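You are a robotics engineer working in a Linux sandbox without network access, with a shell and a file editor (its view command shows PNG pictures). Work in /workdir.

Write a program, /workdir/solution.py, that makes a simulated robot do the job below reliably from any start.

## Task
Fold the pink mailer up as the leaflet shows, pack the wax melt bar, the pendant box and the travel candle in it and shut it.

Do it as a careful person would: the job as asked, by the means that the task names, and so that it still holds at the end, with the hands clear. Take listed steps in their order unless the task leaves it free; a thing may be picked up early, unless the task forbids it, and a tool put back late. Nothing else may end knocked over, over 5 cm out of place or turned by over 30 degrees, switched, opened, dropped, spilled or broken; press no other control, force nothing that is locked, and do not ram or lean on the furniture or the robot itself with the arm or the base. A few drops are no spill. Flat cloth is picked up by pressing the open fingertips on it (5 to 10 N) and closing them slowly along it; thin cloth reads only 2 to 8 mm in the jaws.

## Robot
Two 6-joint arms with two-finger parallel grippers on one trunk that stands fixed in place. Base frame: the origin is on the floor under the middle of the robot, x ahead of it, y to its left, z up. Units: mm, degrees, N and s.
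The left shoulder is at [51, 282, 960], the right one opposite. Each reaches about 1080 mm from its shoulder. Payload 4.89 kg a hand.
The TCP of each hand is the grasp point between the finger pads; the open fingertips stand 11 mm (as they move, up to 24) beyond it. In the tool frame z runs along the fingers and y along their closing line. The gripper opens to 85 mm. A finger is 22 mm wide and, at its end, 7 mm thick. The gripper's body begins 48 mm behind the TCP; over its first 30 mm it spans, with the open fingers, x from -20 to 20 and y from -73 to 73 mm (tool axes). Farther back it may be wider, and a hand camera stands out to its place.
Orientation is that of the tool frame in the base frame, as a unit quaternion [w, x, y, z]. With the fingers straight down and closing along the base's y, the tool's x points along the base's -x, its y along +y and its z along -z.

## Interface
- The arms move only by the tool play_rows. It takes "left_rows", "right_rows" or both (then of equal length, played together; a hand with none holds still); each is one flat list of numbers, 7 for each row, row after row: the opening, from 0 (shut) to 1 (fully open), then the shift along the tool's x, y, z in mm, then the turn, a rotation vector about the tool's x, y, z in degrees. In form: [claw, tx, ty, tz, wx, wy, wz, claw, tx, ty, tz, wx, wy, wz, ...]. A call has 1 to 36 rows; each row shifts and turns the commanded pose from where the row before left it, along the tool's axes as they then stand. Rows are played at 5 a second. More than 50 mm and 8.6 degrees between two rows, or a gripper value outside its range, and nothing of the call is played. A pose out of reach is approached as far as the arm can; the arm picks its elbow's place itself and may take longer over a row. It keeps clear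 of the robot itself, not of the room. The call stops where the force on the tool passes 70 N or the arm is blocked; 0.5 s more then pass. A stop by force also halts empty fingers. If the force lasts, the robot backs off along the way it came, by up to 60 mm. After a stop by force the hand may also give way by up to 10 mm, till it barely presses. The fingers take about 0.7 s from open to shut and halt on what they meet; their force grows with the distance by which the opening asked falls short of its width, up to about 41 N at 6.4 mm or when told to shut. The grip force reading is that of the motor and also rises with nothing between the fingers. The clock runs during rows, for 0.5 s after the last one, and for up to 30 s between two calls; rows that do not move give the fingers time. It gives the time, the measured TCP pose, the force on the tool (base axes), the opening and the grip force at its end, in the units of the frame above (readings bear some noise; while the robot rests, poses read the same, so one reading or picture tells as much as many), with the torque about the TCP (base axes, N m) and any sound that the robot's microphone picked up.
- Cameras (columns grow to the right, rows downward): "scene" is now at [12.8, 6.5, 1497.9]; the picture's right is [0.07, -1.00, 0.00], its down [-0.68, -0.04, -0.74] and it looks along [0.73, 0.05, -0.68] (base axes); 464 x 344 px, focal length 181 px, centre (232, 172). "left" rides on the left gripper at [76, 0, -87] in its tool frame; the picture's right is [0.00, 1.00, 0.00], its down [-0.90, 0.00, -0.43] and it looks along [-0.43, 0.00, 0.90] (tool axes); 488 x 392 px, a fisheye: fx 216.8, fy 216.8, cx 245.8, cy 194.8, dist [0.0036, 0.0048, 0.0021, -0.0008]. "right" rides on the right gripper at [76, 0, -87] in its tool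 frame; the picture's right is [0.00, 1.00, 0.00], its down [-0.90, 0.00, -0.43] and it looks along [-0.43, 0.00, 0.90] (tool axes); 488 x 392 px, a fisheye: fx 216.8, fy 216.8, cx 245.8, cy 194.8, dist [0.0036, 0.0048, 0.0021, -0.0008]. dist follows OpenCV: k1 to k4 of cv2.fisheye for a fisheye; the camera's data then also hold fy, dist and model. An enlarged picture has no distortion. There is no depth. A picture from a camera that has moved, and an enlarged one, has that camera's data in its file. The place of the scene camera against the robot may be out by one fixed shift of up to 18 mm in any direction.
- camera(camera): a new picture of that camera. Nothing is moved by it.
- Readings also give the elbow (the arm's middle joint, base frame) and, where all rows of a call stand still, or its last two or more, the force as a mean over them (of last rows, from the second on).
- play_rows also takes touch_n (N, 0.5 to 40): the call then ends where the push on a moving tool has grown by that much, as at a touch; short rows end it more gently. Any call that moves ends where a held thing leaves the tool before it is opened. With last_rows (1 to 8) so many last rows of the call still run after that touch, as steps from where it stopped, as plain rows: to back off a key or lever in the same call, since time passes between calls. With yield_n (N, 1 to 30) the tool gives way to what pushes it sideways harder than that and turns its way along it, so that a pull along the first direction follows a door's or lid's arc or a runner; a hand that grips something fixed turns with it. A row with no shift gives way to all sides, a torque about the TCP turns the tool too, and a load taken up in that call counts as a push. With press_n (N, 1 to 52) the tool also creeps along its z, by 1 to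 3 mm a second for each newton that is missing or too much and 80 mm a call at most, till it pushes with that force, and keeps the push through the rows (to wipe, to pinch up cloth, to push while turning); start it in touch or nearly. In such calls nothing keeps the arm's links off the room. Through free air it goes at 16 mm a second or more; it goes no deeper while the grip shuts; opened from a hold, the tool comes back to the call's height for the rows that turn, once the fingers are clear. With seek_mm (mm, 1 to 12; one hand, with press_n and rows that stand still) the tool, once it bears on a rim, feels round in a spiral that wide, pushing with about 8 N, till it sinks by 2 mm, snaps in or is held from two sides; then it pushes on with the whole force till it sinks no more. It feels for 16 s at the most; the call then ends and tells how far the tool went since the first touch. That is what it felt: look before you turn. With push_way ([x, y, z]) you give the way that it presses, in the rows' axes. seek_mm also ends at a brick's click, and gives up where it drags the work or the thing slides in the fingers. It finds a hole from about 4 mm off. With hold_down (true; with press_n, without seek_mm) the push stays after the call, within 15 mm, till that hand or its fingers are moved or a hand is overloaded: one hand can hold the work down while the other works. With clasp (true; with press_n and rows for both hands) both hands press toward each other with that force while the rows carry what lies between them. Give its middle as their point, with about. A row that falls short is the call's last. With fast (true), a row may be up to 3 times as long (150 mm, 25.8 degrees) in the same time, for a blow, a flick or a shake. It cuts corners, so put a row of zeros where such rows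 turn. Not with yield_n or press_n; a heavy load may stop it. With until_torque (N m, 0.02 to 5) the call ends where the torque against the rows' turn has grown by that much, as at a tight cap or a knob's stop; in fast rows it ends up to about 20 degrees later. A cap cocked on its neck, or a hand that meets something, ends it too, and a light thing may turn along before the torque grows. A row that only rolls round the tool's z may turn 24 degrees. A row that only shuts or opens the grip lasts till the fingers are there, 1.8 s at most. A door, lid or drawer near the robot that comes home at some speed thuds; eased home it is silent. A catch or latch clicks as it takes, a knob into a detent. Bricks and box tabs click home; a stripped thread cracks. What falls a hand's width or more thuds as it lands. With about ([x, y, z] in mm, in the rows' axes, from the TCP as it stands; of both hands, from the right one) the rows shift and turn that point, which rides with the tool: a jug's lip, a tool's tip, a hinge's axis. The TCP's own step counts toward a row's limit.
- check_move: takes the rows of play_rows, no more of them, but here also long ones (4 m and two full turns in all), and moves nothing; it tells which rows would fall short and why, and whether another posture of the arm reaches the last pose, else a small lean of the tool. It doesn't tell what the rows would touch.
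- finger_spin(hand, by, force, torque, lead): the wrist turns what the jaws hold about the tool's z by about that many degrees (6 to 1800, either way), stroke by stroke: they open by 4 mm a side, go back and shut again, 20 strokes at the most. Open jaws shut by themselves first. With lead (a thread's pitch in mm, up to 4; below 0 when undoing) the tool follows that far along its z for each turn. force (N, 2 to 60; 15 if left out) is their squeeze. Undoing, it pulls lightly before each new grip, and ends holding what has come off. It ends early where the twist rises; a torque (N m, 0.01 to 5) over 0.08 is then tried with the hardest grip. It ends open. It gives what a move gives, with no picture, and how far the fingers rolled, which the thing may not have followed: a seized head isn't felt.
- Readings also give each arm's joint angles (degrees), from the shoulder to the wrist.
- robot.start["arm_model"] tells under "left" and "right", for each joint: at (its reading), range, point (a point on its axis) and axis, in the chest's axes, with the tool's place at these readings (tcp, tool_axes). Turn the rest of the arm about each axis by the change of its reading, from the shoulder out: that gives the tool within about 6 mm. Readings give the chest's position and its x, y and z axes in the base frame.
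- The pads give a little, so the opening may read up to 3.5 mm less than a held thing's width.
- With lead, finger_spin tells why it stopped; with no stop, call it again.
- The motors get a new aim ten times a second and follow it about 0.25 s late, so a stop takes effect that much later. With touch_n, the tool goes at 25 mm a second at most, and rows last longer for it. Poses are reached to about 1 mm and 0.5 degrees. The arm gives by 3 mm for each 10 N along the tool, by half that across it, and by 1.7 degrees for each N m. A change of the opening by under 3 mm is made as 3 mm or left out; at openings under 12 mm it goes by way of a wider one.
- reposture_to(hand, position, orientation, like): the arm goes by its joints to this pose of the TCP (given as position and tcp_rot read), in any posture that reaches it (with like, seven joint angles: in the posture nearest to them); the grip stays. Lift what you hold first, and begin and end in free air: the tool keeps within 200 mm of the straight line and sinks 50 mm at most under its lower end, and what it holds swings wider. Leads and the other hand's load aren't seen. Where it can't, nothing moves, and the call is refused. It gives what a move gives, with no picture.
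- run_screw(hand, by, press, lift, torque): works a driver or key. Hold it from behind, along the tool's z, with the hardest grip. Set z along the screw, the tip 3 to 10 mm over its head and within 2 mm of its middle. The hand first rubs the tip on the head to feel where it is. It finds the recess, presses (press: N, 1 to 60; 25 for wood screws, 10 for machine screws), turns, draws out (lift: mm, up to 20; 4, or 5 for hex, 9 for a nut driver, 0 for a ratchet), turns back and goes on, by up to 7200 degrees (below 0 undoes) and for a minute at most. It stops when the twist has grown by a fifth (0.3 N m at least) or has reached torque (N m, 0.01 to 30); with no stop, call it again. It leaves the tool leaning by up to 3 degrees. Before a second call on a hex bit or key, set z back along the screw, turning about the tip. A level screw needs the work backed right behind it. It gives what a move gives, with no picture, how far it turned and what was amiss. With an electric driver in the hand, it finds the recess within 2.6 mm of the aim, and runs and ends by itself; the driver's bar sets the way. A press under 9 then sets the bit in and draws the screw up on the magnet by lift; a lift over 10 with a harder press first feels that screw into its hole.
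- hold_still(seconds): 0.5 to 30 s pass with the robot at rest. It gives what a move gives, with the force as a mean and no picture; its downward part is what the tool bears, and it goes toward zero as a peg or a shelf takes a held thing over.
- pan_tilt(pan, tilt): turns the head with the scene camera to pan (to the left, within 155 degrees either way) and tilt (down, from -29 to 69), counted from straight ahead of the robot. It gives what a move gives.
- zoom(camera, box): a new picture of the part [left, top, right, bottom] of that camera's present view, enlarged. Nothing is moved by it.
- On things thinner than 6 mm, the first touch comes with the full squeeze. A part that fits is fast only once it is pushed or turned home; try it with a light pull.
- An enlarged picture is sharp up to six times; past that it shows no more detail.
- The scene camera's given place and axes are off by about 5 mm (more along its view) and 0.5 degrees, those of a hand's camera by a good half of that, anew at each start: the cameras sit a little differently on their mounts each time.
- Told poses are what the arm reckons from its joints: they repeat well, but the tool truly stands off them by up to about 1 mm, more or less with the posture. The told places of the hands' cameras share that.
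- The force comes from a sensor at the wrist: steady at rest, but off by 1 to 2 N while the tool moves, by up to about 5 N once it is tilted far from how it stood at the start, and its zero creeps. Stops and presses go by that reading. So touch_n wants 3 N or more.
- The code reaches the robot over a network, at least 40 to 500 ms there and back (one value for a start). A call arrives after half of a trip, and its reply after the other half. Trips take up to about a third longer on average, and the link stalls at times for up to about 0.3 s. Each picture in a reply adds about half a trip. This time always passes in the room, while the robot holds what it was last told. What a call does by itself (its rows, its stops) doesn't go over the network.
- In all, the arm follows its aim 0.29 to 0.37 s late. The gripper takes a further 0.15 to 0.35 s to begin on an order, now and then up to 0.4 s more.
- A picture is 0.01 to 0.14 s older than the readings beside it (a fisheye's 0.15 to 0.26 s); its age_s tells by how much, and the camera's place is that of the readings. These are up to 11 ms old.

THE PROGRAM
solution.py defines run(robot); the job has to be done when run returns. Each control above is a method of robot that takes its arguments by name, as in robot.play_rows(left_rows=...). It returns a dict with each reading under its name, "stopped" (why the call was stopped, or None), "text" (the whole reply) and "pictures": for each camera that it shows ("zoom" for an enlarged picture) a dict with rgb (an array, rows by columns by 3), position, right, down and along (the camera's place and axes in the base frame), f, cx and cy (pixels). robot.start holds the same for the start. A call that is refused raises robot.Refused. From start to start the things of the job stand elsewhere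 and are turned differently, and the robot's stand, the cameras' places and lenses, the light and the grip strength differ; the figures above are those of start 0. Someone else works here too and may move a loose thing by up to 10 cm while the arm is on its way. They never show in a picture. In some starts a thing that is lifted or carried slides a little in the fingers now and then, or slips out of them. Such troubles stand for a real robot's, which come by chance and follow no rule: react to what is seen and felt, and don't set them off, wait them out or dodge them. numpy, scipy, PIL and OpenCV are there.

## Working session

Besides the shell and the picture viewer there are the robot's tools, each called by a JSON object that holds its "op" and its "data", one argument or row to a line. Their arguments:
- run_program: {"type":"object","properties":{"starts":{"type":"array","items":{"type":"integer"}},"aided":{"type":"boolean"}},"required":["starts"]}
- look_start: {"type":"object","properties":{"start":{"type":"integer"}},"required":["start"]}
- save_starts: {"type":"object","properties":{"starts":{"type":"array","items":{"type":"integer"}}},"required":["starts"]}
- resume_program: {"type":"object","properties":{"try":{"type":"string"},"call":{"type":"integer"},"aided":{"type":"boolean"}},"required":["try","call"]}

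Start 0 reads:
clock: 0.0
left_position: [583.6, 253.7, 1034.8]
left_tcp_rot: [0.0, -0.001, 1.0, 0.0]
left_contact_force: [0.0, 0.0, 0.0]
left_torque: [0.0, 0.0, 0.0]
left_finger_gap: 85.1
left_grip_force: 0.0
left_joint angles: [3.5, 7.4, 0.0, 98.0, 105.4, 90.0, 3.6]
left_elbow: [114.0, 410.0, 1380.9]
right_position: [523.2, -200.1, 1080.6]
right_tcp_rot: [0.001, -0.001, 1.0, 0.001]
right_contact_force: [0.0, 0.0, 0.0]
right_torque: [0.0, 0.0, 0.0]
right_finger_gap: 85.1
right_grip_force: 0.2
right_joint angles: [10.2, 1.0, 0.0, 98.2, 99.3, 89.9, 10.2]
right_elbow: [66.0, -412.1, 1385.0]
chest position: [0.1, -0.0, 960.1]
chest axes: [[1.0, 0.0, 0.0], [0.0, 1.0, 0.0], [0.0, 0.0, 1.0]]
head pan, tilt: [3.8, 42.6]
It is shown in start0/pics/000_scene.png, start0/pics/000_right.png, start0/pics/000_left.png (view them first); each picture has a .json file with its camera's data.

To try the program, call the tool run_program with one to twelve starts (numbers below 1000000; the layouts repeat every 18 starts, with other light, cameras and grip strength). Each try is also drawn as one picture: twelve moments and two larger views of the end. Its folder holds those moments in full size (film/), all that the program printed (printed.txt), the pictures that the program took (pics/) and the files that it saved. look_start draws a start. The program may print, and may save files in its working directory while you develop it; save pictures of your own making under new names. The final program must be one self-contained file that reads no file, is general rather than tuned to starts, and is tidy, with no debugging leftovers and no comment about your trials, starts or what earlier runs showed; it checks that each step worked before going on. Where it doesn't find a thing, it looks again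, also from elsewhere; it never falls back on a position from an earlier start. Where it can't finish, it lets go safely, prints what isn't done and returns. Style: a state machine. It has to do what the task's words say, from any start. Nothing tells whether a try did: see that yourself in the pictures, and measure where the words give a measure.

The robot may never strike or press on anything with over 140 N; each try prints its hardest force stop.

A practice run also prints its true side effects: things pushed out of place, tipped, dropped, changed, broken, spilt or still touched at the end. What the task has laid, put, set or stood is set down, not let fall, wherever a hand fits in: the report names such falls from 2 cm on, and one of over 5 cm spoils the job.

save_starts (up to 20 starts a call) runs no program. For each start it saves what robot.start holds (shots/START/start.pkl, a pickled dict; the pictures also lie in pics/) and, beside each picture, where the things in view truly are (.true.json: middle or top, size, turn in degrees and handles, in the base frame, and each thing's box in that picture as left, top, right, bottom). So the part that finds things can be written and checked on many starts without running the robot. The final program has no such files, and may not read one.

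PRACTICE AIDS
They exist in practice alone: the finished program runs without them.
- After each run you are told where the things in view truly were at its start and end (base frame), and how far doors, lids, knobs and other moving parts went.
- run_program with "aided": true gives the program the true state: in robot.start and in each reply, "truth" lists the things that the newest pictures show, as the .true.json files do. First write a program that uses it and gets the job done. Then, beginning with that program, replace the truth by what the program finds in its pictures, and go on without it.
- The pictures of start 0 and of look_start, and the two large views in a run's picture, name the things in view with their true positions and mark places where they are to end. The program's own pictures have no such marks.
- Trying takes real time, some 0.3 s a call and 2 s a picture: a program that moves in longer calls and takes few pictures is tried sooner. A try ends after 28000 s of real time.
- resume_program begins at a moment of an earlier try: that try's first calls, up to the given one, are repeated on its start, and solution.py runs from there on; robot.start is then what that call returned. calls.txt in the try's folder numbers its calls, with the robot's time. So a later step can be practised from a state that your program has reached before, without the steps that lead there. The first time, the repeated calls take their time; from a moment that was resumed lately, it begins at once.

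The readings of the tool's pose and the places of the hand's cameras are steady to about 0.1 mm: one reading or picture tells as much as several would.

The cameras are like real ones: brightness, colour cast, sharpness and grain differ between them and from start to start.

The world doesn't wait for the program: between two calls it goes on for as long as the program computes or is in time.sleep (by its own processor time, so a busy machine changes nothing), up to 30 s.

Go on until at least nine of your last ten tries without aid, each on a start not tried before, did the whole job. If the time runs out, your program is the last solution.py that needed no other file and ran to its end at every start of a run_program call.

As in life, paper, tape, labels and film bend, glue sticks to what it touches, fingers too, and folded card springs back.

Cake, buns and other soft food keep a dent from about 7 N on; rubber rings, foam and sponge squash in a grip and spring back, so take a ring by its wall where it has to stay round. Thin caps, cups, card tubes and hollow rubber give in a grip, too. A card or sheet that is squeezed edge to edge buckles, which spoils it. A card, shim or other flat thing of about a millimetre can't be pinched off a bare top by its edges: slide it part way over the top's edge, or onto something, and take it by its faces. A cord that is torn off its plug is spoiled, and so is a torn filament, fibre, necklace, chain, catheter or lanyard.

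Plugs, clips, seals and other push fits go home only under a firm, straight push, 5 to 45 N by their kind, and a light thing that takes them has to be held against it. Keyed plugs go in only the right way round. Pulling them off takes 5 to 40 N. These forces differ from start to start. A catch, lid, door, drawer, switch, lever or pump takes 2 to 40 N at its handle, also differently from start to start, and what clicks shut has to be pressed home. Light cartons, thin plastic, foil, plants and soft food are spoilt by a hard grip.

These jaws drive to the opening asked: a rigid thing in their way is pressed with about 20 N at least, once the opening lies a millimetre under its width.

```bash
cd /workdir; ls -laR . | head -50; cat start0/pics/*.json; nproc; free -g; python3 -V
```

```text
.:
total 16
drwxr-xr-x  4 agent agent 4096 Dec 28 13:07 .
drwxr-xr-x 22 root  root  4096 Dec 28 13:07 ..
drwxr-xr-x  2 agent agent 4096 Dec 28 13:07 pics
drwxr-xr-x  3 agent agent 4096 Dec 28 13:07 start0

./pics:
total 8
drwxr-xr-x 2 agent agent 4096 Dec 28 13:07 .
drwxr-xr-x 4 agent agent 4096 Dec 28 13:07 ..

./start0:
total 12
drwxr-xr-x 3 agent agent 4096 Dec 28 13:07 .
drwxr-xr-x 4 agent agent 4096 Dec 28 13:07 ..
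drwxr-xr-x 2 agent agent 4096 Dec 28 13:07 pics

./start0/pics:
total 888
drwxr-xr-x 2 agent agent   4096 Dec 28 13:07 .
drwxr-xr-x 3 agent agent   4096 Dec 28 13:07 ..
-rw-r--r-- 1 agent agent    267 Jan  1  1970 000_left.json
-rw-r--r-- 1 agent agent 266669 Jan  1  1970 000_left.png
-rw-r--r-- 1 agent agent    270 Jan  1  1970 000_right.json
-rw-r--r-- 1 agent agent 312595 Jan  1  1970 000_right.png
-rw-r--r-- 1 agent agent    193 Jan  1  1970 000_scene.json
-rw-r--r-- 1 agent agent 301452 Jan  1  1970 000_scene.png
{"position": [507.4, 252.8, 1121.8], "right": [-0.0018, 1.0, 0.001], "down": [0.9026, 0.0011, 0.4306], "along": [0.4306, 0.0016, -0.9026], "f": 216.8, "cx": 245.8, "cy": 194.8, "fy": 216.8, "dist": [0.0036, 0.0048, 0.0021, -0.0008], "model": "fisheye", "age_s": 0.22}{"position": [446.1, -199.4, 1166.9], "right": [-0.0016, 1.0, 0.0015], "down": [0.9017, 0.0008, 0.4325], "along": [0.4325, 0.0021, -0.9017], "f": 216.8, "cx": 245.8, "cy": 194.8, "fy": 216.8, "dist": [0.0036, 0.0048, 0.0021, -0.0008], "model": "fisheye", "age_s": 0.223}{"position": [12.8, 6.5, 1497.9], "right": [0.0659, -0.9978, 0.0], "down": [-0.6753, -0.0446, -0.7362], "along": [0.7346, 0.0485, -0.6767], "f": 181.2, "cx": 232.0, "cy": 172.0, "age_s": 0.032}2
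               total        used        free      shared  buff/cache   available
Mem:               3           0           3           0           0           3
Swap:              0           0           0
Python 3.13.15
```

View /workdir/start0/pics/000_scene.png

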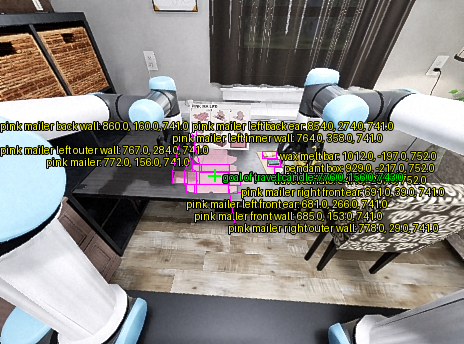

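View /workdir/start0/pics/000_left.png

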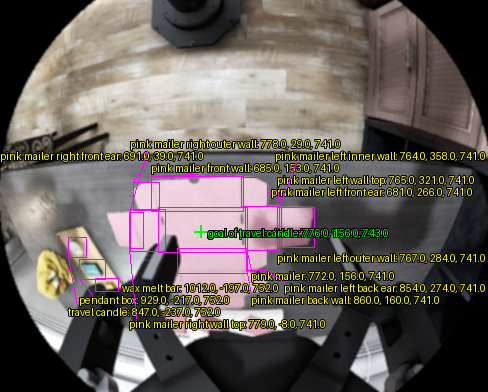

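View /workdir/start0/pics/000_right.png

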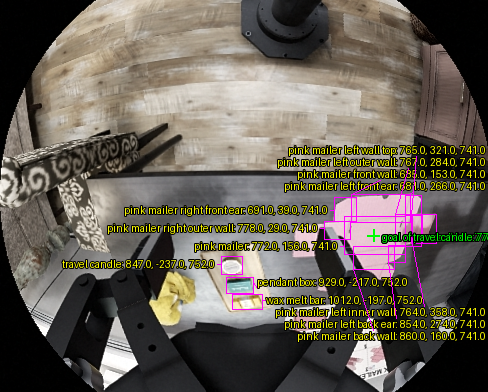

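{"op": "save_starts", "data": {
  "starts": [0,1,2,3,4,5,6,7,8,9,10,11,12,13,14,15,16,17]
}}

```text
shots/0: start.pkl, pics/000_scene.true.json, pics/000_right.true.json, pics/000_left.true.json
shots/1: start.pkl, pics/000_scene.true.json, pics/000_right.true.json, pics/000_left.true.json
shots/2: start.pkl, pics/000_scene.true.json, pics/000_right.true.json, pics/000_left.true.json
shots/3: start.pkl, pics/000_scene.true.json, pics/000_right.true.json, pics/000_left.true.json
shots/4: start.pkl, pics/000_scene.true.json, pics/000_right.true.json, pics/000_left.true.json
shots/5: start.pkl, pics/000_scene.true.json, pics/000_right.true.json, pics/000_left.true.json
shots/6: start.pkl, pics/000_scene.true.json, pics/000_right.true.json, pics/000_left.true.json
shots/7: start.pkl, pics/000_scene.true.json, pics/000_right.true.json, pics/000_left.true.json
shots/8: start.pkl, pics/000_scene.true.json, pics/000_right.true.json, pics/000_left.true.json
shots/9: start.pkl, pics/000_scene.true.json, pics/000_right.true.json, pics/000_left.true.json
shots/10: start.pkl, pics/000_scene.true.json, pics/000_right.true.json, pics/000_left.true.json
shots/11: start.pkl, pics/000_scene.true.json, pics/000_right.true.json, pics/000_left.true.json
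shots/12: start.pkl, pics/000_scene.true.json, pics/000_right.true.json, pics/000_left.true.json
shots/13: start.pkl, pics/000_scene.true.json, pics/000_right.true.json, pics/000_left.true.json
shots/14: start.pkl, pics/000_scene.true.json, pics/000_right.true.json, pics/000_left.true.json
shots/15: start.pkl, pics/000_scene.true.json, pics/000_right.true.json, pics/000_left.true.json
shots/16: start.pkl, pics/000_scene.true.json, pics/000_right.true.json, pics/000_left.true.json
shots/17: start.pkl, pics/000_scene.true.json, pics/000_right.true.json, pics/000_left.true.json
```

{"op": "look_start", "data": {
  "start": 1
}}

```text
clock: 0.0
left_position: [533.0, 174.1, 1064.5]
left_tcp_rot: [0.0, 0.0, 1.0, 0.0]
left_contact_force: [0.0, 0.0, 0.0]
left_torque: [0.0, 0.0, 0.0]
left_finger_gap: 85.2
left_grip_force: 0.0
left_joint angles: [12.9, 4.2, 0.0, 97.1, 101.4, 90.0, 12.9]
left_elbow: [88.9, 405.9, 1384.0]
right_position: [616.4, -366.0, 991.4]
right_tcp_rot: [0.0, 0.0, 1.0, 0.0]
right_contact_force: [0.0, 0.0, 0.0]
right_torque: [0.0, 0.0, 0.0]
right_finger_gap: 85.2
right_grip_force: 0.0
right_joint angles: [-8.3, 10.6, 0.0, 101.0, 111.6, 90.0, -8.3]
right_elbow: [138.0, -423.8, 1378.0]
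chest position: [0.1, -0.1, 960.0]
chest axes: [[1.0, 0.0, 0.0], [0.0, 1.0, 0.0], [0.0, 0.0, 1.0]]
head pan, tilt: [0.6, 44.9]
pictures: runs/002_start1/pics/000_scene.png, runs/002_start1/pics/000_right.png, runs/002_start1/pics/000_left.png
```

```bash
cd /workdir; ls shots/0 shots/0/pics; python3 -c "
import json,pickle
d=json.load(open('shots/0/pics/000_scene.true.json'))
for t in (d if isinstance(d,list) else d.items()): print(t)
s=pickle.load(open('shots/0/start.pkl','rb'))
for k,v in s.items():
    if k!='pictures': print(k,repr(v))
print({k:list(v.keys()) for k,v in s['pictures'].items()})
"; pip list 2>/dev/null
```

```text
shots/0:
pics
start.pkl

shots/0/pics:
000_left.json
000_left.png
000_left.true.json
000_right.json
000_right.png
000_right.true.json
000_scene.json
000_scene.png
000_scene.true.json
('time_s', 0.0)
('things', [{'name': 'pink mailer', 'centre': [772.0, 156.0, 741.0], 'size': [186.0, 108.0, 3.0], 'yaw': -88.0, 'tilt': 0, 'foot_top_z': [740.0, 743.0], 'box': [196, 171, 229, 184]}, {'name': 'wax melt bar', 'centre': [1012.0, -197.0, 752.0], 'size': [84.0, 43.0, 16.0], 'yaw': -73.0, 'tilt': 0, 'foot_top_z': [744.0, 760.0], 'box': [262, 151, 276, 158]}, {'name': 'pink mailer inside', 'top': [776.0, 156.0, 743.0], 'size': [142.0, 81.0], 'yaw': -88.0}, {'name': 'pendant box', 'centre': [929.0, -217.0, 752.0], 'size': [68.0, 46.0, 16.0], 'yaw': -80.0, 'tilt': 0, 'foot_top_z': [744.0, 760.0], 'box': [267, 159, 280, 166]}, {'name': 'travel candle', 'centre': [847.0, -237.0, 752.0], 'size': [51.0, 51.0, 17.0], 'yaw': -70.0, 'tilt': 0, 'foot_top_z': [744.0, 761.0], 'box': [274, 167, 283, 174]}, {'name': 'pink mailer left front ear', 'centre': [681.0, 266.0, 741.0], 'handles': [[684.0, 285.0, 741.0]], 'moves': 'turns', 'axis': [1.0, 0.04, 0.0], 'pivot':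 [680.0, 242.0, 741.0], 'now': -0.0, 'shut_open': [90.0, 0.0], 'box': [186, 184, 196, 193]}, {'name': 'pink mailer front wall', 'centre': [685.0, 153.0, 741.0], 'moves': 'turns', 'axis': [-0.04, 1.0, 0.0], 'pivot': [718.0, 154.0, 741.0], 'now': 0.0, 'shut_open': [90.0, 0.0], 'box': [194, 184, 228, 193]}, {'name': 'pink mailer left outer wall', 'centre': [767.0, 284.0, 741.0], 'moves': 'turns', 'axis': [1.0, 0.04, 0.0], 'pivot': [768.0, 250.0, 741.0], 'now': -0.0, 'shut_open': [90.0, 0.0], 'box': [184, 171, 199, 184]}, {'name': 'pink mailer left wall top', 'centre': [765.0, 321.0, 741.0], 'moves': 'turns', 'axis': [1.0, 0.04, 0.0], 'pivot': [765.0, 317.0, 741.0], 'now': 0.0, 'shut_open': [90.0, 0.0]}, {'name': 'pink mailer left inner wall', 'centre': [764.0, 358.0, 741.0], 'handles': [[763.0, 383.0, 741.0]], 'moves': 'turns', 'axis': [1.0, 0.04, 0.0], 'pivot': [765.0, 324.0, 741.0], 'now': 0.0, 'shut_open': [90.0, 0.0], 'box': [172, 171, 187, 183]}, {'name': 'pink mailer right front ear', 'centre': [691.0, 39.0, 741.0], 'handles': [[695.0, 21.0, 741.0]], 'moves': 'turns', 'axis': [-1.0, -0.04, 0.0], 'pivot': [687.0, 63.0, 741.0], 'now': -0.0, 'shut_open': [90.0, 0.0], 'box': [228, 185, 237, 193]}, {'name': 'pink mailer left back ear', 'centre': [854.0, 274.0, 741.0], 'handles': [[849.0, 292.0, 741.0]], 'moves': 'turns', 'axis': [1.0, 0.04, 0.0], 'pivot': [857.0, 250.0, 741.0], 'now': 0.0, 'shut_open': [90.0, 0.0], 'box': [192, 164, 201, 171]}, {'name': 'pink mailer back wall', 'centre': [860.0, 160.0, 741.0], 'moves': 'turns', 'axis': [0.04, -1.0, 0.0], 'pivot': [826.0, 159.0, 741.0], 'now': -0.0, 'shut_open': [90.0, 0.0], 'box': [199, 164, 229, 172]}, {'name': 'pink mailer right outer wall', 'centre': [778.0, 29.0, 741.0], 'moves': 'turns', 'axis': [-1.0, -0.04, 0.0], 'pivot':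 [776.0, 63.0, 741.0], 'now': -0.0, 'shut_open': [90.0, 0.0], 'box': [228, 171, 240, 185]}, {'name': 'pink mailer right wall top', 'centre': [779.0, -8.0, 741.0], 'moves': 'turns', 'axis': [-1.0, -0.04, 0.0], 'pivot': [779.0, -5.0, 741.0], 'now': 0.0, 'shut_open': [90.0, 0.0]}])
stopped None
text 'clock: 0.0\nleft_position: [583.6, 253.7, 1034.8]\nleft_tcp_rot: [0.0, -0.001, 1.0, 0.0]\nleft_contact_force: [0.0, 0.0, 0.0]\nleft_torque: [0.0, 0.0, 0.0]\nleft_finger_gap: 85.1\nleft_grip_force: 0.0\nleft_joint angles: [3.5, 7.4, 0.0, 98.0, 105.4, 90.0, 3.6]\nleft_elbow: [114.0, 410.0, 1380.9]\nright_position: [523.2, -200.1, 1080.6]\nright_tcp_rot: [0.001, -0.001, 1.0, 0.001]\nright_contact_force: [0.0, 0.0, 0.0]\nright_torque: [0.0, 0.0, 0.0]\nright_finger_gap: 85.1\nright_grip_force: 0.2\nright_joint angles: [10.2, 1.0, 0.0, 98.2, 99.3, 89.9, 10.2]\nright_elbow: [66.0, -412.1, 1385.0]\nchest position: [0.1, -0.0, 960.1]\nchest axes: [[1.0, 0.0, 0.0], [0.0, 1.0, 0.0], [0.0, 0.0, 1.0]]\nhead pan, tilt: [3.8, 42.6]'
clock 0.0
left_position [583.6, 253.7, 1034.8]
left_tcp_rot [0.0, -0.001, 1.0, 0.0]
left_contact_force [0.0, 0.0, 0.0]
left_torque [0.0, 0.0, 0.0]
left_finger_gap 85.1
left_grip_force 0.0
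left_joint angles [3.5, 7.4, 0.0, 98.0, 105.4, 90.0, 3.6]
left_elbow [114.0, 410.0, 1380.9]
right_position [523.2, -200.1, 1080.6]
right_tcp_rot [0.001, -0.001, 1.0, 0.001]
right_contact_force [0.0, 0.0, 0.0]
right_torque [0.0, 0.0, 0.0]
right_finger_gap 85.1
right_grip_force 0.2
right_joint angles [10.2, 1.0, 0.0, 98.2, 99.3, 89.9, 10.2]
right_elbow [66.0, -412.1, 1385.0]
chest position [0.1, -0.0, 960.1]
chest axes [[1.0, 0.0, 0.0], [0.0, 1.0, 0.0], [0.0, 0.0, 1.0]]
head pan, tilt [3.8, 42.6]
arm_model {'left': {'at': [3.51, 7.43, 0.0, 98.02, 105.44, 90.01, 3.58], 'range': [[-170.0, 170.0], [-95.0, 112.0], [0.0, 0.0], [2.0, 164.0], [-66.0, 273.0], [-170.0, 170.0], [-175.0, 175.0]], 'point': [[60.0, 420.0, 0.0], [51.5, 282.3, 0.0], [51.5, 282.3, 0.0], [114.4, 409.6, 421.4], [491.6, 386.5, 317.0], [483.8, 259.7, 317.0], [583.6, 253.6, 217.0]], 'axis': [[0.0, 0.0, -1.0], [0.0613, 0.9981, 0.0], [0.0, 0.0, 0.0], [0.0613, 0.9981, 0.0], [-0.0613, -0.9981, 0.0], [0.9981, -0.0613, -0.0002], [0.0002, -0.0003, 1.0]], 'slides': [False, False, False, False, False, False, False], 'tcp': [583.5, 253.7, 75.0], 'tool_axes': [[-1.0, -0.0012, 0.0002], [-0.0012, 1.0, 0.0003], [-0.0002, 0.0003, -1.0]]}, 'right': {'at': [10.22, 0.99, 0.0, 98.18, 99.29, 89.95, 10.15], 'range': [[-170.0, 170.0], [-95.0, 112.0], [0.0, 0.0], [2.0, 164.0], [-66.0, 273.0], [-170.0, 170.0], [-175.0, 175.0]], 'point': [[60.0, -420.0, 0.0], [35.5, -284.2, 0.0], [35.5, -284.2, 0.0], [66.0, -411.8, 424.9], [446.8, -343.2, 362.4], [424.3, -218.2, 362.4], [522.9, -200.3, 262.6]], 'axis': [[0.0, 0.0, 1.0], [-0.1774, 0.9841, 0.0], [0.0, 0.0, 0.0], [-0.1774, 0.9841, 0.0], [0.1774, -0.9841, 0.0], [-0.9841, -0.1774, -0.002], [0.0018, 0.0013, -1.0]], 'slides': [False, False, False, False, False, False, False], 'tcp': [523.2,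 -200.1, 120.6], 'tool_axes': [[-1.0, -0.0012, -0.0018], [-0.0012, 1.0, 0.0013], [0.0018, 0.0013, -1.0]]}}
{'scene': ['position', 'right', 'down', 'along', 'f', 'cx', 'cy', 'age_s', 'rgb'], 'right': ['position', 'right', 'down', 'along', 'f', 'cx', 'cy', 'fy', 'dist', 'model', 'age_s', 'rgb'], 'left': ['position', 'right', 'down', 'along', 'f', 'cx', 'cy', 'fy', 'dist', 'model', 'age_s', 'rgb']}
```

View /workdir/runs/002_start1/pics/000_scene.png

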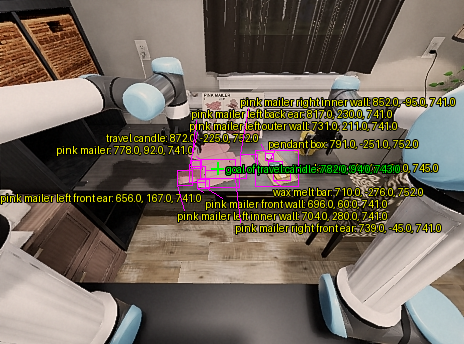

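```bash
cd /workdir; mkdir -p dev view; cat > dev/sheet.py <<'E'
import pickle,numpy as np,cv2
for cam in ['scene','left','right']:
    ims=[]
    for i in range(18):
        s=pickle.load(open(f'shots/{i}/start.pkl','rb'))
        im=s['pictures'][cam]['rgb'][:,:,::-1].copy()
        if cam=='scene': im=cv2.resize(im[70:230,120:360],None,fx=2,fy=2,interpolation=cv2.INTER_CUBIC)
        cv2.putText(im,str(i),(5,20),0,0.7,(0,255,0),2)
        ims.append(im)
    for k in range(2):
        cv2.imwrite(f'view/{cam}{k}.png',np.vstack([np.hstack(ims[k*9+r*3:k*9+r*3+3]) for r in range(3)]))
E
python3 dev/sheet.py; python3 -c "
import json
for i in range(18):
    T={}
    for c in ['scene','left','right']:
        for t in json.load(open(f'shots/{i}/pics/000_{c}.true.json'))['things']: T[t['name']]=t
    print(i)
    for n,t in T.items():
        if 'moves' not in t: print('   ',n,t.get('centre',t.get('top')),t['size'],t['yaw'],t.get('foot_top_z'))
    print('   ',[n[12:] for n,t in T.items() if 'moves' in t])
"
```

```text
0
    pink mailer [772.0, 156.0, 741.0] [186.0, 108.0, 3.0] -88.0 [740.0, 743.0]
    wax melt bar [1012.0, -197.0, 752.0] [84.0, 43.0, 16.0] -73.0 [744.0, 760.0]
    pink mailer inside [776.0, 156.0, 743.0] [142.0, 81.0] -88.0 None
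    pendant box [929.0, -217.0, 752.0] [68.0, 46.0, 16.0] -80.0 [744.0, 760.0]
    travel candle [847.0, -237.0, 752.0] [51.0, 51.0, 17.0] -70.0 [744.0, 761.0]
    ['left front ear', 'front wall', 'left outer wall', 'left wall top', 'left inner wall', 'right front ear', 'left back ear', 'back wall', 'right outer wall', 'right wall top']
1
    pink mailer [778.0, 92.0, 741.0] [186.0, 108.0, 3.0] -69.0 [740.0, 743.0]
    wax melt bar [710.0, -276.0, 752.0] [84.0, 43.0, 16.0] 110.0 [744.0, 760.0]
    pink mailer inside [782.0, 94.0, 743.0] [142.0, 81.0] -69.0 None
    pendant box [791.0, -251.0, 752.0] [68.0, 46.0, 16.0] 103.0 [744.0, 760.0]
    travel candle [872.0, -225.0, 752.0] [51.0, 51.0, 17.0] 113.0 [744.0, 761.0]
    order tray [791.0, -251.0, 745.0] [150.0, 280.0, 10.0] 107.0 [740.0, 750.0]
    ['left front ear', 'left wall top', 'front wall', 'left inner wall', 'left outer wall', 'right front ear', 'left back ear', 'right inner wall']
2
    pink mailer [756.0, 175.0, 741.0] [186.0, 108.0, 3.0] -93.0 [740.0, 743.0]
    wax melt bar [774.0, -315.0, 752.0] [84.0, 43.0, 16.0] -165.0 [744.0, 760.0]
    pink mailer inside [760.0, 175.0, 743.0] [142.0, 81.0] -93.0 None
    pendant box [757.0, -232.0, 752.0] [68.0, 46.0, 16.0] -172.0 [744.0, 760.0]
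    travel candle [739.0, -149.0, 752.0] [51.0, 51.0, 17.0] -162.0 [744.0, 761.0]
    order tray [757.0, -232.0, 745.0] [150.0, 280.0, 10.0] -168.0 [740.0, 750.0]Traceback (most recent call last):
  File "<string>", line 9, in <module>
    if 'moves' not in t: print('   ',n,t.get('centre',t.get('top')),t['size'],t['yaw'],t.get('foot_top_z'))
                                                                    ~^^^^^^^^
KeyError: 'size'
```

View /workdir/view/scene0.png

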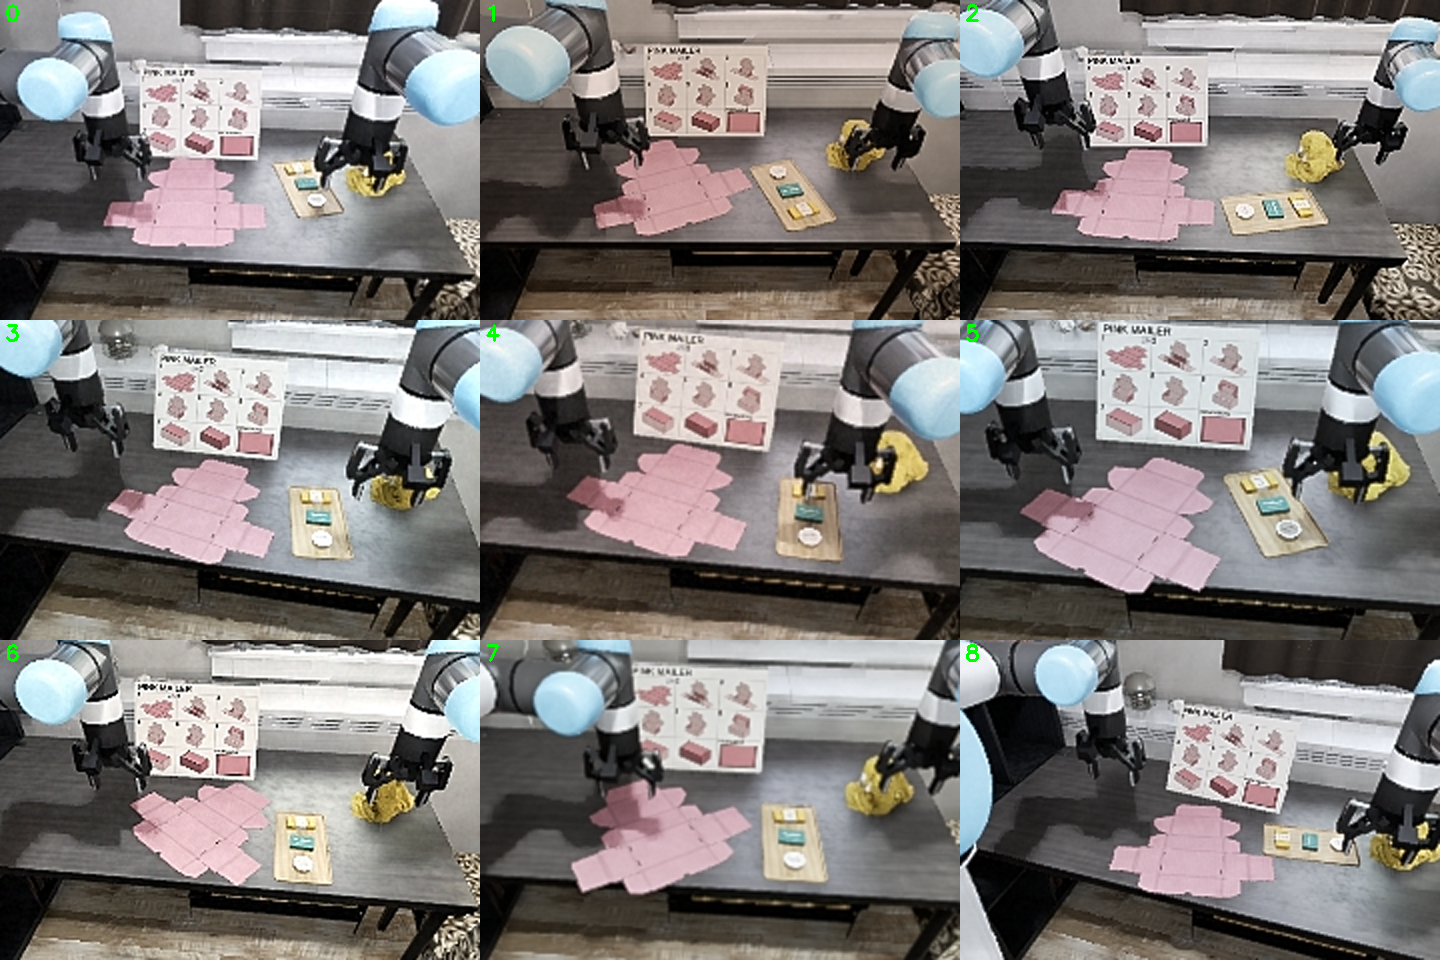

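View /workdir/view/scene1.png

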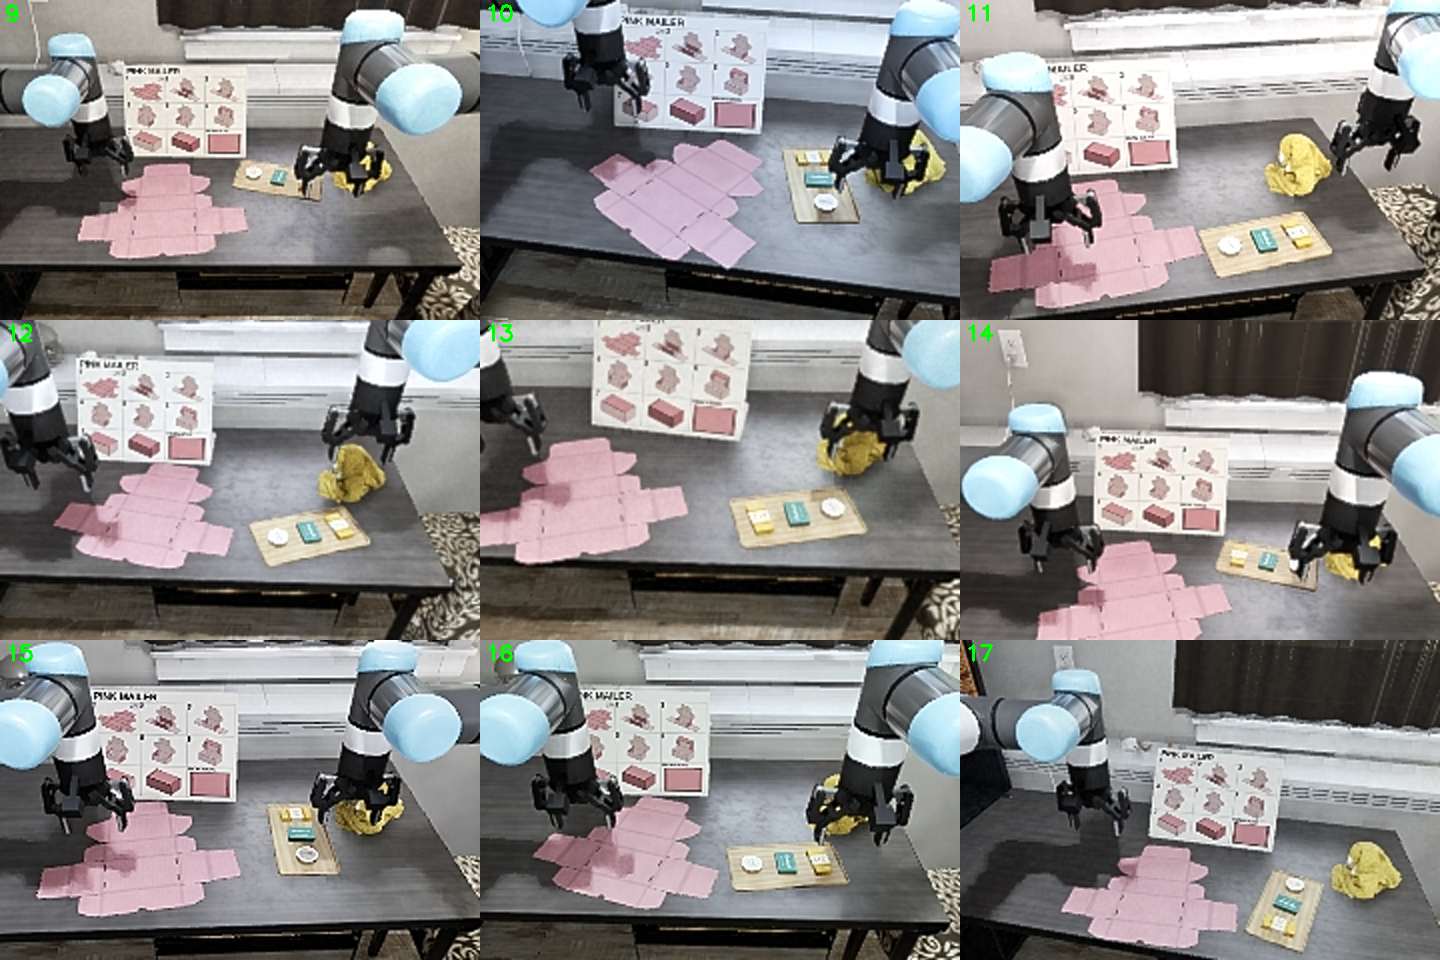

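```bash
cd /workdir; python3 -c "
import json,pickle
for i in range(18):
    T={}
    for c in ['scene','left','right']:
        for t in json.load(open(f'shots/{i}/pics/000_{c}.true.json'))['things']: T[t['name']]=t
    s=pickle.load(open(f'shots/{i}/start.pkl','rb'))
    print(i, s['chest position'], s['head pan, tilt'] if 'head pan, tilt' in s else '', s['pictures']['scene']['f'],s['pictures']['scene']['rgb'].shape, s['pictures']['left']['f'],s['pictures']['left']['rgb'].shape)
    for n,t in T.items():
        if 'moves' not in t and 'inside' not in n: print('   ',n,t.get('centre',t.get('top')),t.get('size'),t.get('yaw'),t.get('foot_top_z'), t if 'size' not in t else '')
"
cat > solution.py <<'E'
import numpy as np, cv2
def run(robot):
    print(robot.start.get('truth'))
    r=robot.zoom(camera='scene',box=[185,95,255,150]); cv2.imwrite('leaf.png',r['pictures']['zoom']['rgb'][:,:,::-1])
    print({k:v for k,v in r['pictures']['zoom'].items() if k!='rgb'}, r['pictures']['zoom']['rgb'].shape)
    for i,b in enumerate([[188,100,222,125],[218,100,252,125],[188,122,222,150],[218,122,252,150]]):
        r=robot.zoom(camera='scene',box=b); cv2.imwrite(f'leaf{i}.png',r['pictures']['zoom']['rgb'][:,:,::-1])
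    r=robot.zoom(camera='scene',box=[165,140,260,200]); cv2.imwrite('blank.png',r['pictures']['zoom']['rgb'][:,:,::-1])
    print(r['text'])
    print(r.get('truth'))
E
```

```text
0 [0.1, -0.0, 960.1] [3.8, 42.6] 181.2 (344, 464, 3) 216.8 (392, 488, 3)
    pink mailer [772.0, 156.0, 741.0] [186.0, 108.0, 3.0] -88.0 [740.0, 743.0] 
    wax melt bar [1012.0, -197.0, 752.0] [84.0, 43.0, 16.0] -73.0 [744.0, 760.0] 
    pendant box [929.0, -217.0, 752.0] [68.0, 46.0, 16.0] -80.0 [744.0, 760.0] 
    travel candle [847.0, -237.0, 752.0] [51.0, 51.0, 17.0] -70.0 [744.0, 761.0] 
1 [0.1, -0.1, 960.0] [0.6, 44.9] 179.7 (344, 464, 3) 216.8 (392, 488, 3)
    pink mailer [778.0, 92.0, 741.0] [186.0, 108.0, 3.0] -69.0 [740.0, 743.0] 
    wax melt bar [710.0, -276.0, 752.0] [84.0, 43.0, 16.0] 110.0 [744.0, 760.0] 
    pendant box [791.0, -251.0, 752.0] [68.0, 46.0, 16.0] 103.0 [744.0, 760.0] 
    travel candle [872.0, -225.0, 752.0] [51.0, 51.0, 17.0] 113.0 [744.0, 761.0] 
    order tray [791.0, -251.0, 745.0] [150.0, 280.0, 10.0] 107.0 [740.0, 750.0] 
2 [0.0, 0.0, 959.9] [2.2, 43.9] 177.2 (344, 464, 3) 216.8 (392, 488, 3)
    pink mailer [756.0, 175.0, 741.0] [186.0, 108.0, 3.0] -93.0 [740.0, 743.0] 
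    wax melt bar [774.0, -315.0, 752.0] [84.0, 43.0, 16.0] -165.0 [744.0, 760.0] 
    pendant box [757.0, -232.0, 752.0] [68.0, 46.0, 16.0] -172.0 [744.0, 760.0] 
    travel candle [739.0, -149.0, 752.0] [51.0, 51.0, 17.0] -162.0 [744.0, 761.0] 
    order tray [757.0, -232.0, 745.0] [150.0, 280.0, 10.0] -168.0 [740.0, 750.0] 
    yellow rainbow t-shirt [994.0, -399.0, 773.0] None None None {'name': 'yellow rainbow t-shirt', 'centre': [994.0, -399.0, 773.0], 'corners': [[1089.0, -418.0, 758.0], [920.0, -300.0, 745.0], [894.0, -350.0, 741.0], [1022.0, -511.0, 746.0]], 'top_z': 855.0, 'own_corners': [[928.0, -402.0, 741.0], [984.0, -404.0, 741.0], [1022.0, -497.0, 741.0], [937.0, -321.0, 746.0]], 'lies_open': 0.2, 'neck': [1077.0, -405.0, 742.0], 'box': [188, 245, 289, 328]}
3 [-0.1, -0.0, 960.1] [10.7, 44.5] 195.3 (344, 464, 3) 216.8 (392, 488, 3)
    pink mailer [744.0, 253.0, 741.0] [186.0, 108.0, 3.0] -103.0 [740.0, 743.0] 
    wax melt bar [892.0, -91.0, 752.0] [84.0, 43.0, 16.0] -81.0 [744.0, 760.0] 
    pendant box [807.0, -100.0, 752.0] [68.0, 46.0, 16.0] -88.0 [744.0, 760.0] 
    travel candle [723.0, -108.0, 752.0] [51.0, 51.0, 17.0] -78.0 [744.0, 761.0] 
    order tray [807.0, -100.0, 745.0] [150.0, 280.0, 10.0] -84.0 [740.0, 750.0] 
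4 [0.1, 0.1, 960.2] [6.5, 45.5] 209.6 (344, 464, 3) 216.8 (392, 488, 3)
    pink mailer [757.0, 226.0, 741.0] [186.0, 108.0, 3.0] -106.0 [740.0, 743.0] 
    wax melt bar [864.0, -168.0, 752.0] [84.0, 43.0, 16.0] -90.0 [744.0, 760.0] 
    pendant box [779.0, -165.0, 752.0] [68.0, 46.0, 16.0] -97.0 [744.0, 760.0] 
    travel candle [694.0, -161.0, 752.0] [51.0, 51.0, 17.0] -87.0 [744.0, 761.0] 
    order tray [779.0, -165.0, 745.0] [150.0, 280.0, 10.0] -93.0 [740.0, 750.0] 
5 [0.0, -0.2, 959.9] [6.2, 44.1] 235.8 (344, 464, 3) 216.8 (392, 488, 3)
    pink mailer [728.0, 232.0, 741.0] [186.0, 108.0, 3.0] -113.0 [740.0, 743.0] 
    wax melt bar [922.0, -84.0, 752.0] [84.0, 43.0, 16.0] -66.0 [744.0, 760.0] 
    pendant box [843.0, -114.0, 752.0] [68.0, 46.0, 16.0] -73.0 [744.0, 760.0] 
    travel candle [763.0, -145.0, 752.0] [51.0, 51.0, 17.0] -63.0 [744.0, 761.0] 
6 [-0.1, 0.0, 960.0] [5.9, 44.4] 183.8 (344, 464, 3) 216.8 (392, 488, 3)
    pink mailer [789.0, 186.0, 741.0] [186.0, 108.0, 3.0] -128.0 [740.0, 743.0] 
    wax melt bar [856.0, -139.0, 752.0] [84.0, 43.0, 16.0] -88.0 [744.0, 760.0] 
    pendant box [771.0, -138.0, 752.0] [68.0, 46.0, 16.0] -95.0 [744.0, 760.0] 
    travel candle [686.0, -137.0, 752.0] [51.0, 51.0, 17.0] -85.0 [744.0, 761.0] 
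    order tray [771.0, -138.0, 745.0] [150.0, 280.0, 10.0] -91.0 [740.0, 750.0] 
7 [-0.1, -0.2, 959.9] [4.2, 44.7] 202.1 (344, 464, 3) 216.8 (392, 488, 3)
    pink mailer [735.0, 146.0, 741.0] [186.0, 108.0, 3.0] -58.0 [740.0, 743.0] 
    wax melt bar [860.0, -179.0, 752.0] [84.0, 43.0, 16.0] -87.0 [744.0, 760.0] 
    pendant box [775.0, -178.0, 752.0] [68.0, 46.0, 16.0] -94.0 [744.0, 760.0] 
    travel candle [690.0, -177.0, 752.0] [51.0, 51.0, 17.0] -84.0 [744.0, 761.0] 
    order tray [775.0, -178.0, 745.0] [150.0, 280.0, 10.0] -90.0 [740.0, 750.0] 
8 [0.1, -0.1, 959.8] [17.8, 41.6] 181.4 (344, 464, 3) 216.8 (392, 488, 3)
    pink mailer [742.0, 244.0, 741.0] [186.0, 108.0, 3.0] -78.0 [740.0, 743.0] 
    wax melt bar [920.0, 6.0, 752.0] [84.0, 43.0, 16.0] 10.0 [744.0, 760.0] 
    pendant box [930.0, -78.0, 752.0] [68.0, 46.0, 16.0] 3.0 [744.0, 760.0] 
    travel candle [940.0, -163.0, 752.0] [51.0, 51.0, 17.0] 13.0 [744.0, 761.0] 
9 [0.0, 0.1, 959.8] [0.0, 42.0] 185.3 (344, 464, 3) 216.8 (392, 488, 3)
    pink mailer [754.0, 175.0, 741.0] [186.0, 108.0, 3.0] -85.0 [740.0, 743.0] 
    wax melt bar [932.0, -257.0, 752.0] [84.0, 43.0, 16.0] 169.0 [744.0, 760.0] 
    pendant box [953.0, -175.0, 752.0] [68.0, 46.0, 16.0] 162.0 [744.0, 760.0] 
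    travel candle [974.0, -93.0, 752.0] [51.0, 51.0, 17.0] 172.0 [744.0, 761.0] 
10 [0.0, -0.1, 960.1] [9.2, 44.1] 227.1 (344, 464, 3) 216.8 (392, 488, 3)
    pink mailer [768.0, 226.0, 741.0] [186.0, 108.0, 3.0] -123.0 [740.0, 743.0] 
    wax melt bar [986.0, -119.0, 752.0] [84.0, 43.0, 16.0] -78.0 [744.0, 760.0] 
    pendant box [902.0, -133.0, 752.0] [68.0, 46.0, 16.0] -85.0 [744.0, 760.0] 
    travel candle [819.0, -146.0, 752.0] [51.0, 51.0, 17.0] -75.0 [744.0, 761.0] 
    order tray [902.0, -133.0, 745.0] [150.0, 280.0, 10.0] -81.0 [740.0, 750.0] 
11 [0.1, 0.1, 960.1] [-8.6, 40.3] 224.8 (344, 464, 3) 216.8 (392, 488, 3)
    pink mailer [747.0, 59.0, 741.0] [186.0, 108.0, 3.0] -85.0 [740.0, 743.0] 
    wax melt bar [742.0, -408.0, 752.0] [84.0, 43.0, 16.0] -170.0 [744.0, 760.0] 
    pendant box [732.0, -324.0, 752.0] [68.0, 46.0, 16.0] -177.0 [744.0, 760.0] 
    travel candle [723.0, -240.0, 752.0] [51.0, 51.0, 17.0] -167.0 [744.0, 761.0] 
    order tray [732.0, -324.0, 745.0] [150.0, 280.0, 10.0] -173.0 [740.0, 750.0] 
12 [0.0, 0.0, 959.9] [1.9, 43.9] 202.5 (344, 464, 3) 216.8 (392, 488, 3)
    pink mailer [772.0, 235.0, 741.0] [186.0, 108.0, 3.0] -101.0 [740.0, 743.0] 
    wax melt bar [784.0, -279.0, 752.0] [84.0, 43.0, 16.0] -159.0 [744.0, 760.0] 
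    pendant box [759.0, -198.0, 752.0] [68.0, 46.0, 16.0] -166.0 [744.0, 760.0] 
    travel candle [733.0, -117.0, 752.0] [51.0, 51.0, 17.0] -156.0 [744.0, 761.0] 
    order tray [759.0, -198.0, 745.0] [150.0, 280.0, 10.0] -162.0 [740.0, 750.0] 
13 [0.0, 0.0, 960.0] [1.7, 46.1] 227.3 (344, 464, 3) 216.8 (392, 488, 3)
    pink mailer [732.0, 306.0, 741.0] [186.0, 108.0, 3.0] -76.0 [740.0, 743.0] 
    wax melt bar [725.0, -94.0, 752.0] [84.0, 43.0, 16.0] 15.0 [744.0, 760.0] 
    pendant box [742.0, -177.0, 752.0] [68.0, 46.0, 16.0] 8.0 [744.0, 760.0] 
    travel candle [760.0, -260.0, 752.0] [51.0, 51.0, 17.0] 18.0 [744.0, 761.0] 
    order tray [742.0, -177.0, 745.0] [150.0, 280.0, 10.0] 12.0 [740.0, 750.0] 
14 [0.0, 0.0, 960.1] [3.2, 34.9] 202.6 (344, 464, 3) 216.8 (392, 488, 3)
    pink mailer [738.0, 163.0, 741.0] [186.0, 108.0, 3.0] -73.0 [740.0, 743.0] 
    wax melt bar [963.0, -103.0, 752.0] [84.0, 43.0, 16.0] -11.0 [744.0, 760.0] 
    pendant box [943.0, -186.0, 752.0] [68.0, 46.0, 16.0] -18.0 [744.0, 760.0] 
    travel candle [923.0, -269.0, 752.0] [51.0, 51.0, 17.0] -8.0 [744.0, 761.0] 
15 [-0.0, -0.1, 960.1] [-2.3, 41.6] 218.4 (344, 464, 3) 216.8 (392, 488, 3)
    pink mailer [773.0, 167.0, 741.0] [186.0, 108.0, 3.0] -83.0 [740.0, 743.0] 
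    wax melt bar [973.0, -240.0, 752.0] [84.0, 43.0, 16.0] -87.0 [744.0, 760.0] 
    pendant box [888.0, -240.0, 752.0] [68.0, 46.0, 16.0] -94.0 [744.0, 760.0] 
    travel candle [803.0, -239.0, 752.0] [51.0, 51.0, 17.0] -84.0 [744.0, 761.0] 
    order tray [888.0, -240.0, 745.0] [150.0, 280.0, 10.0] -90.0 [740.0, 750.0] 
16 [0.1, -0.0, 960.0] [1.9, 41.3] 211.4 (344, 464, 3) 216.8 (392, 488, 3)
    pink mailer [768.0, 235.0, 741.0] [186.0, 108.0, 3.0] -106.0 [740.0, 743.0] 
    wax melt bar [779.0, -254.0, 752.0] [84.0, 43.0, 16.0] -171.0 [744.0, 760.0] 
    pendant box [769.0, -169.0, 752.0] [68.0, 46.0, 16.0] -178.0 [744.0, 760.0] 
    travel candle [760.0, -85.0, 752.0] [51.0, 51.0, 17.0] -168.0 [744.0, 761.0] 
    order tray [769.0, -169.0, 745.0] [150.0, 280.0, 10.0] -174.0 [740.0, 750.0] 
17 [-0.0, -0.1, 960.0] [11.1, 35.6] 191.3 (344, 464, 3) 216.8 (392, 488, 3)
    pink mailer [733.0, 248.0, 741.0] [186.0, 108.0, 3.0] -87.0 [740.0, 743.0] 
    wax melt bar [733.0, -96.0, 752.0] [84.0, 43.0, 16.0] 78.0 [744.0, 760.0] 
    pendant box [815.0, -119.0, 752.0] [68.0, 46.0, 16.0] 71.0 [744.0, 760.0] 
    travel candle [897.0, -141.0, 752.0] [51.0, 51.0, 17.0] 81.0 [744.0, 761.0] 
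```

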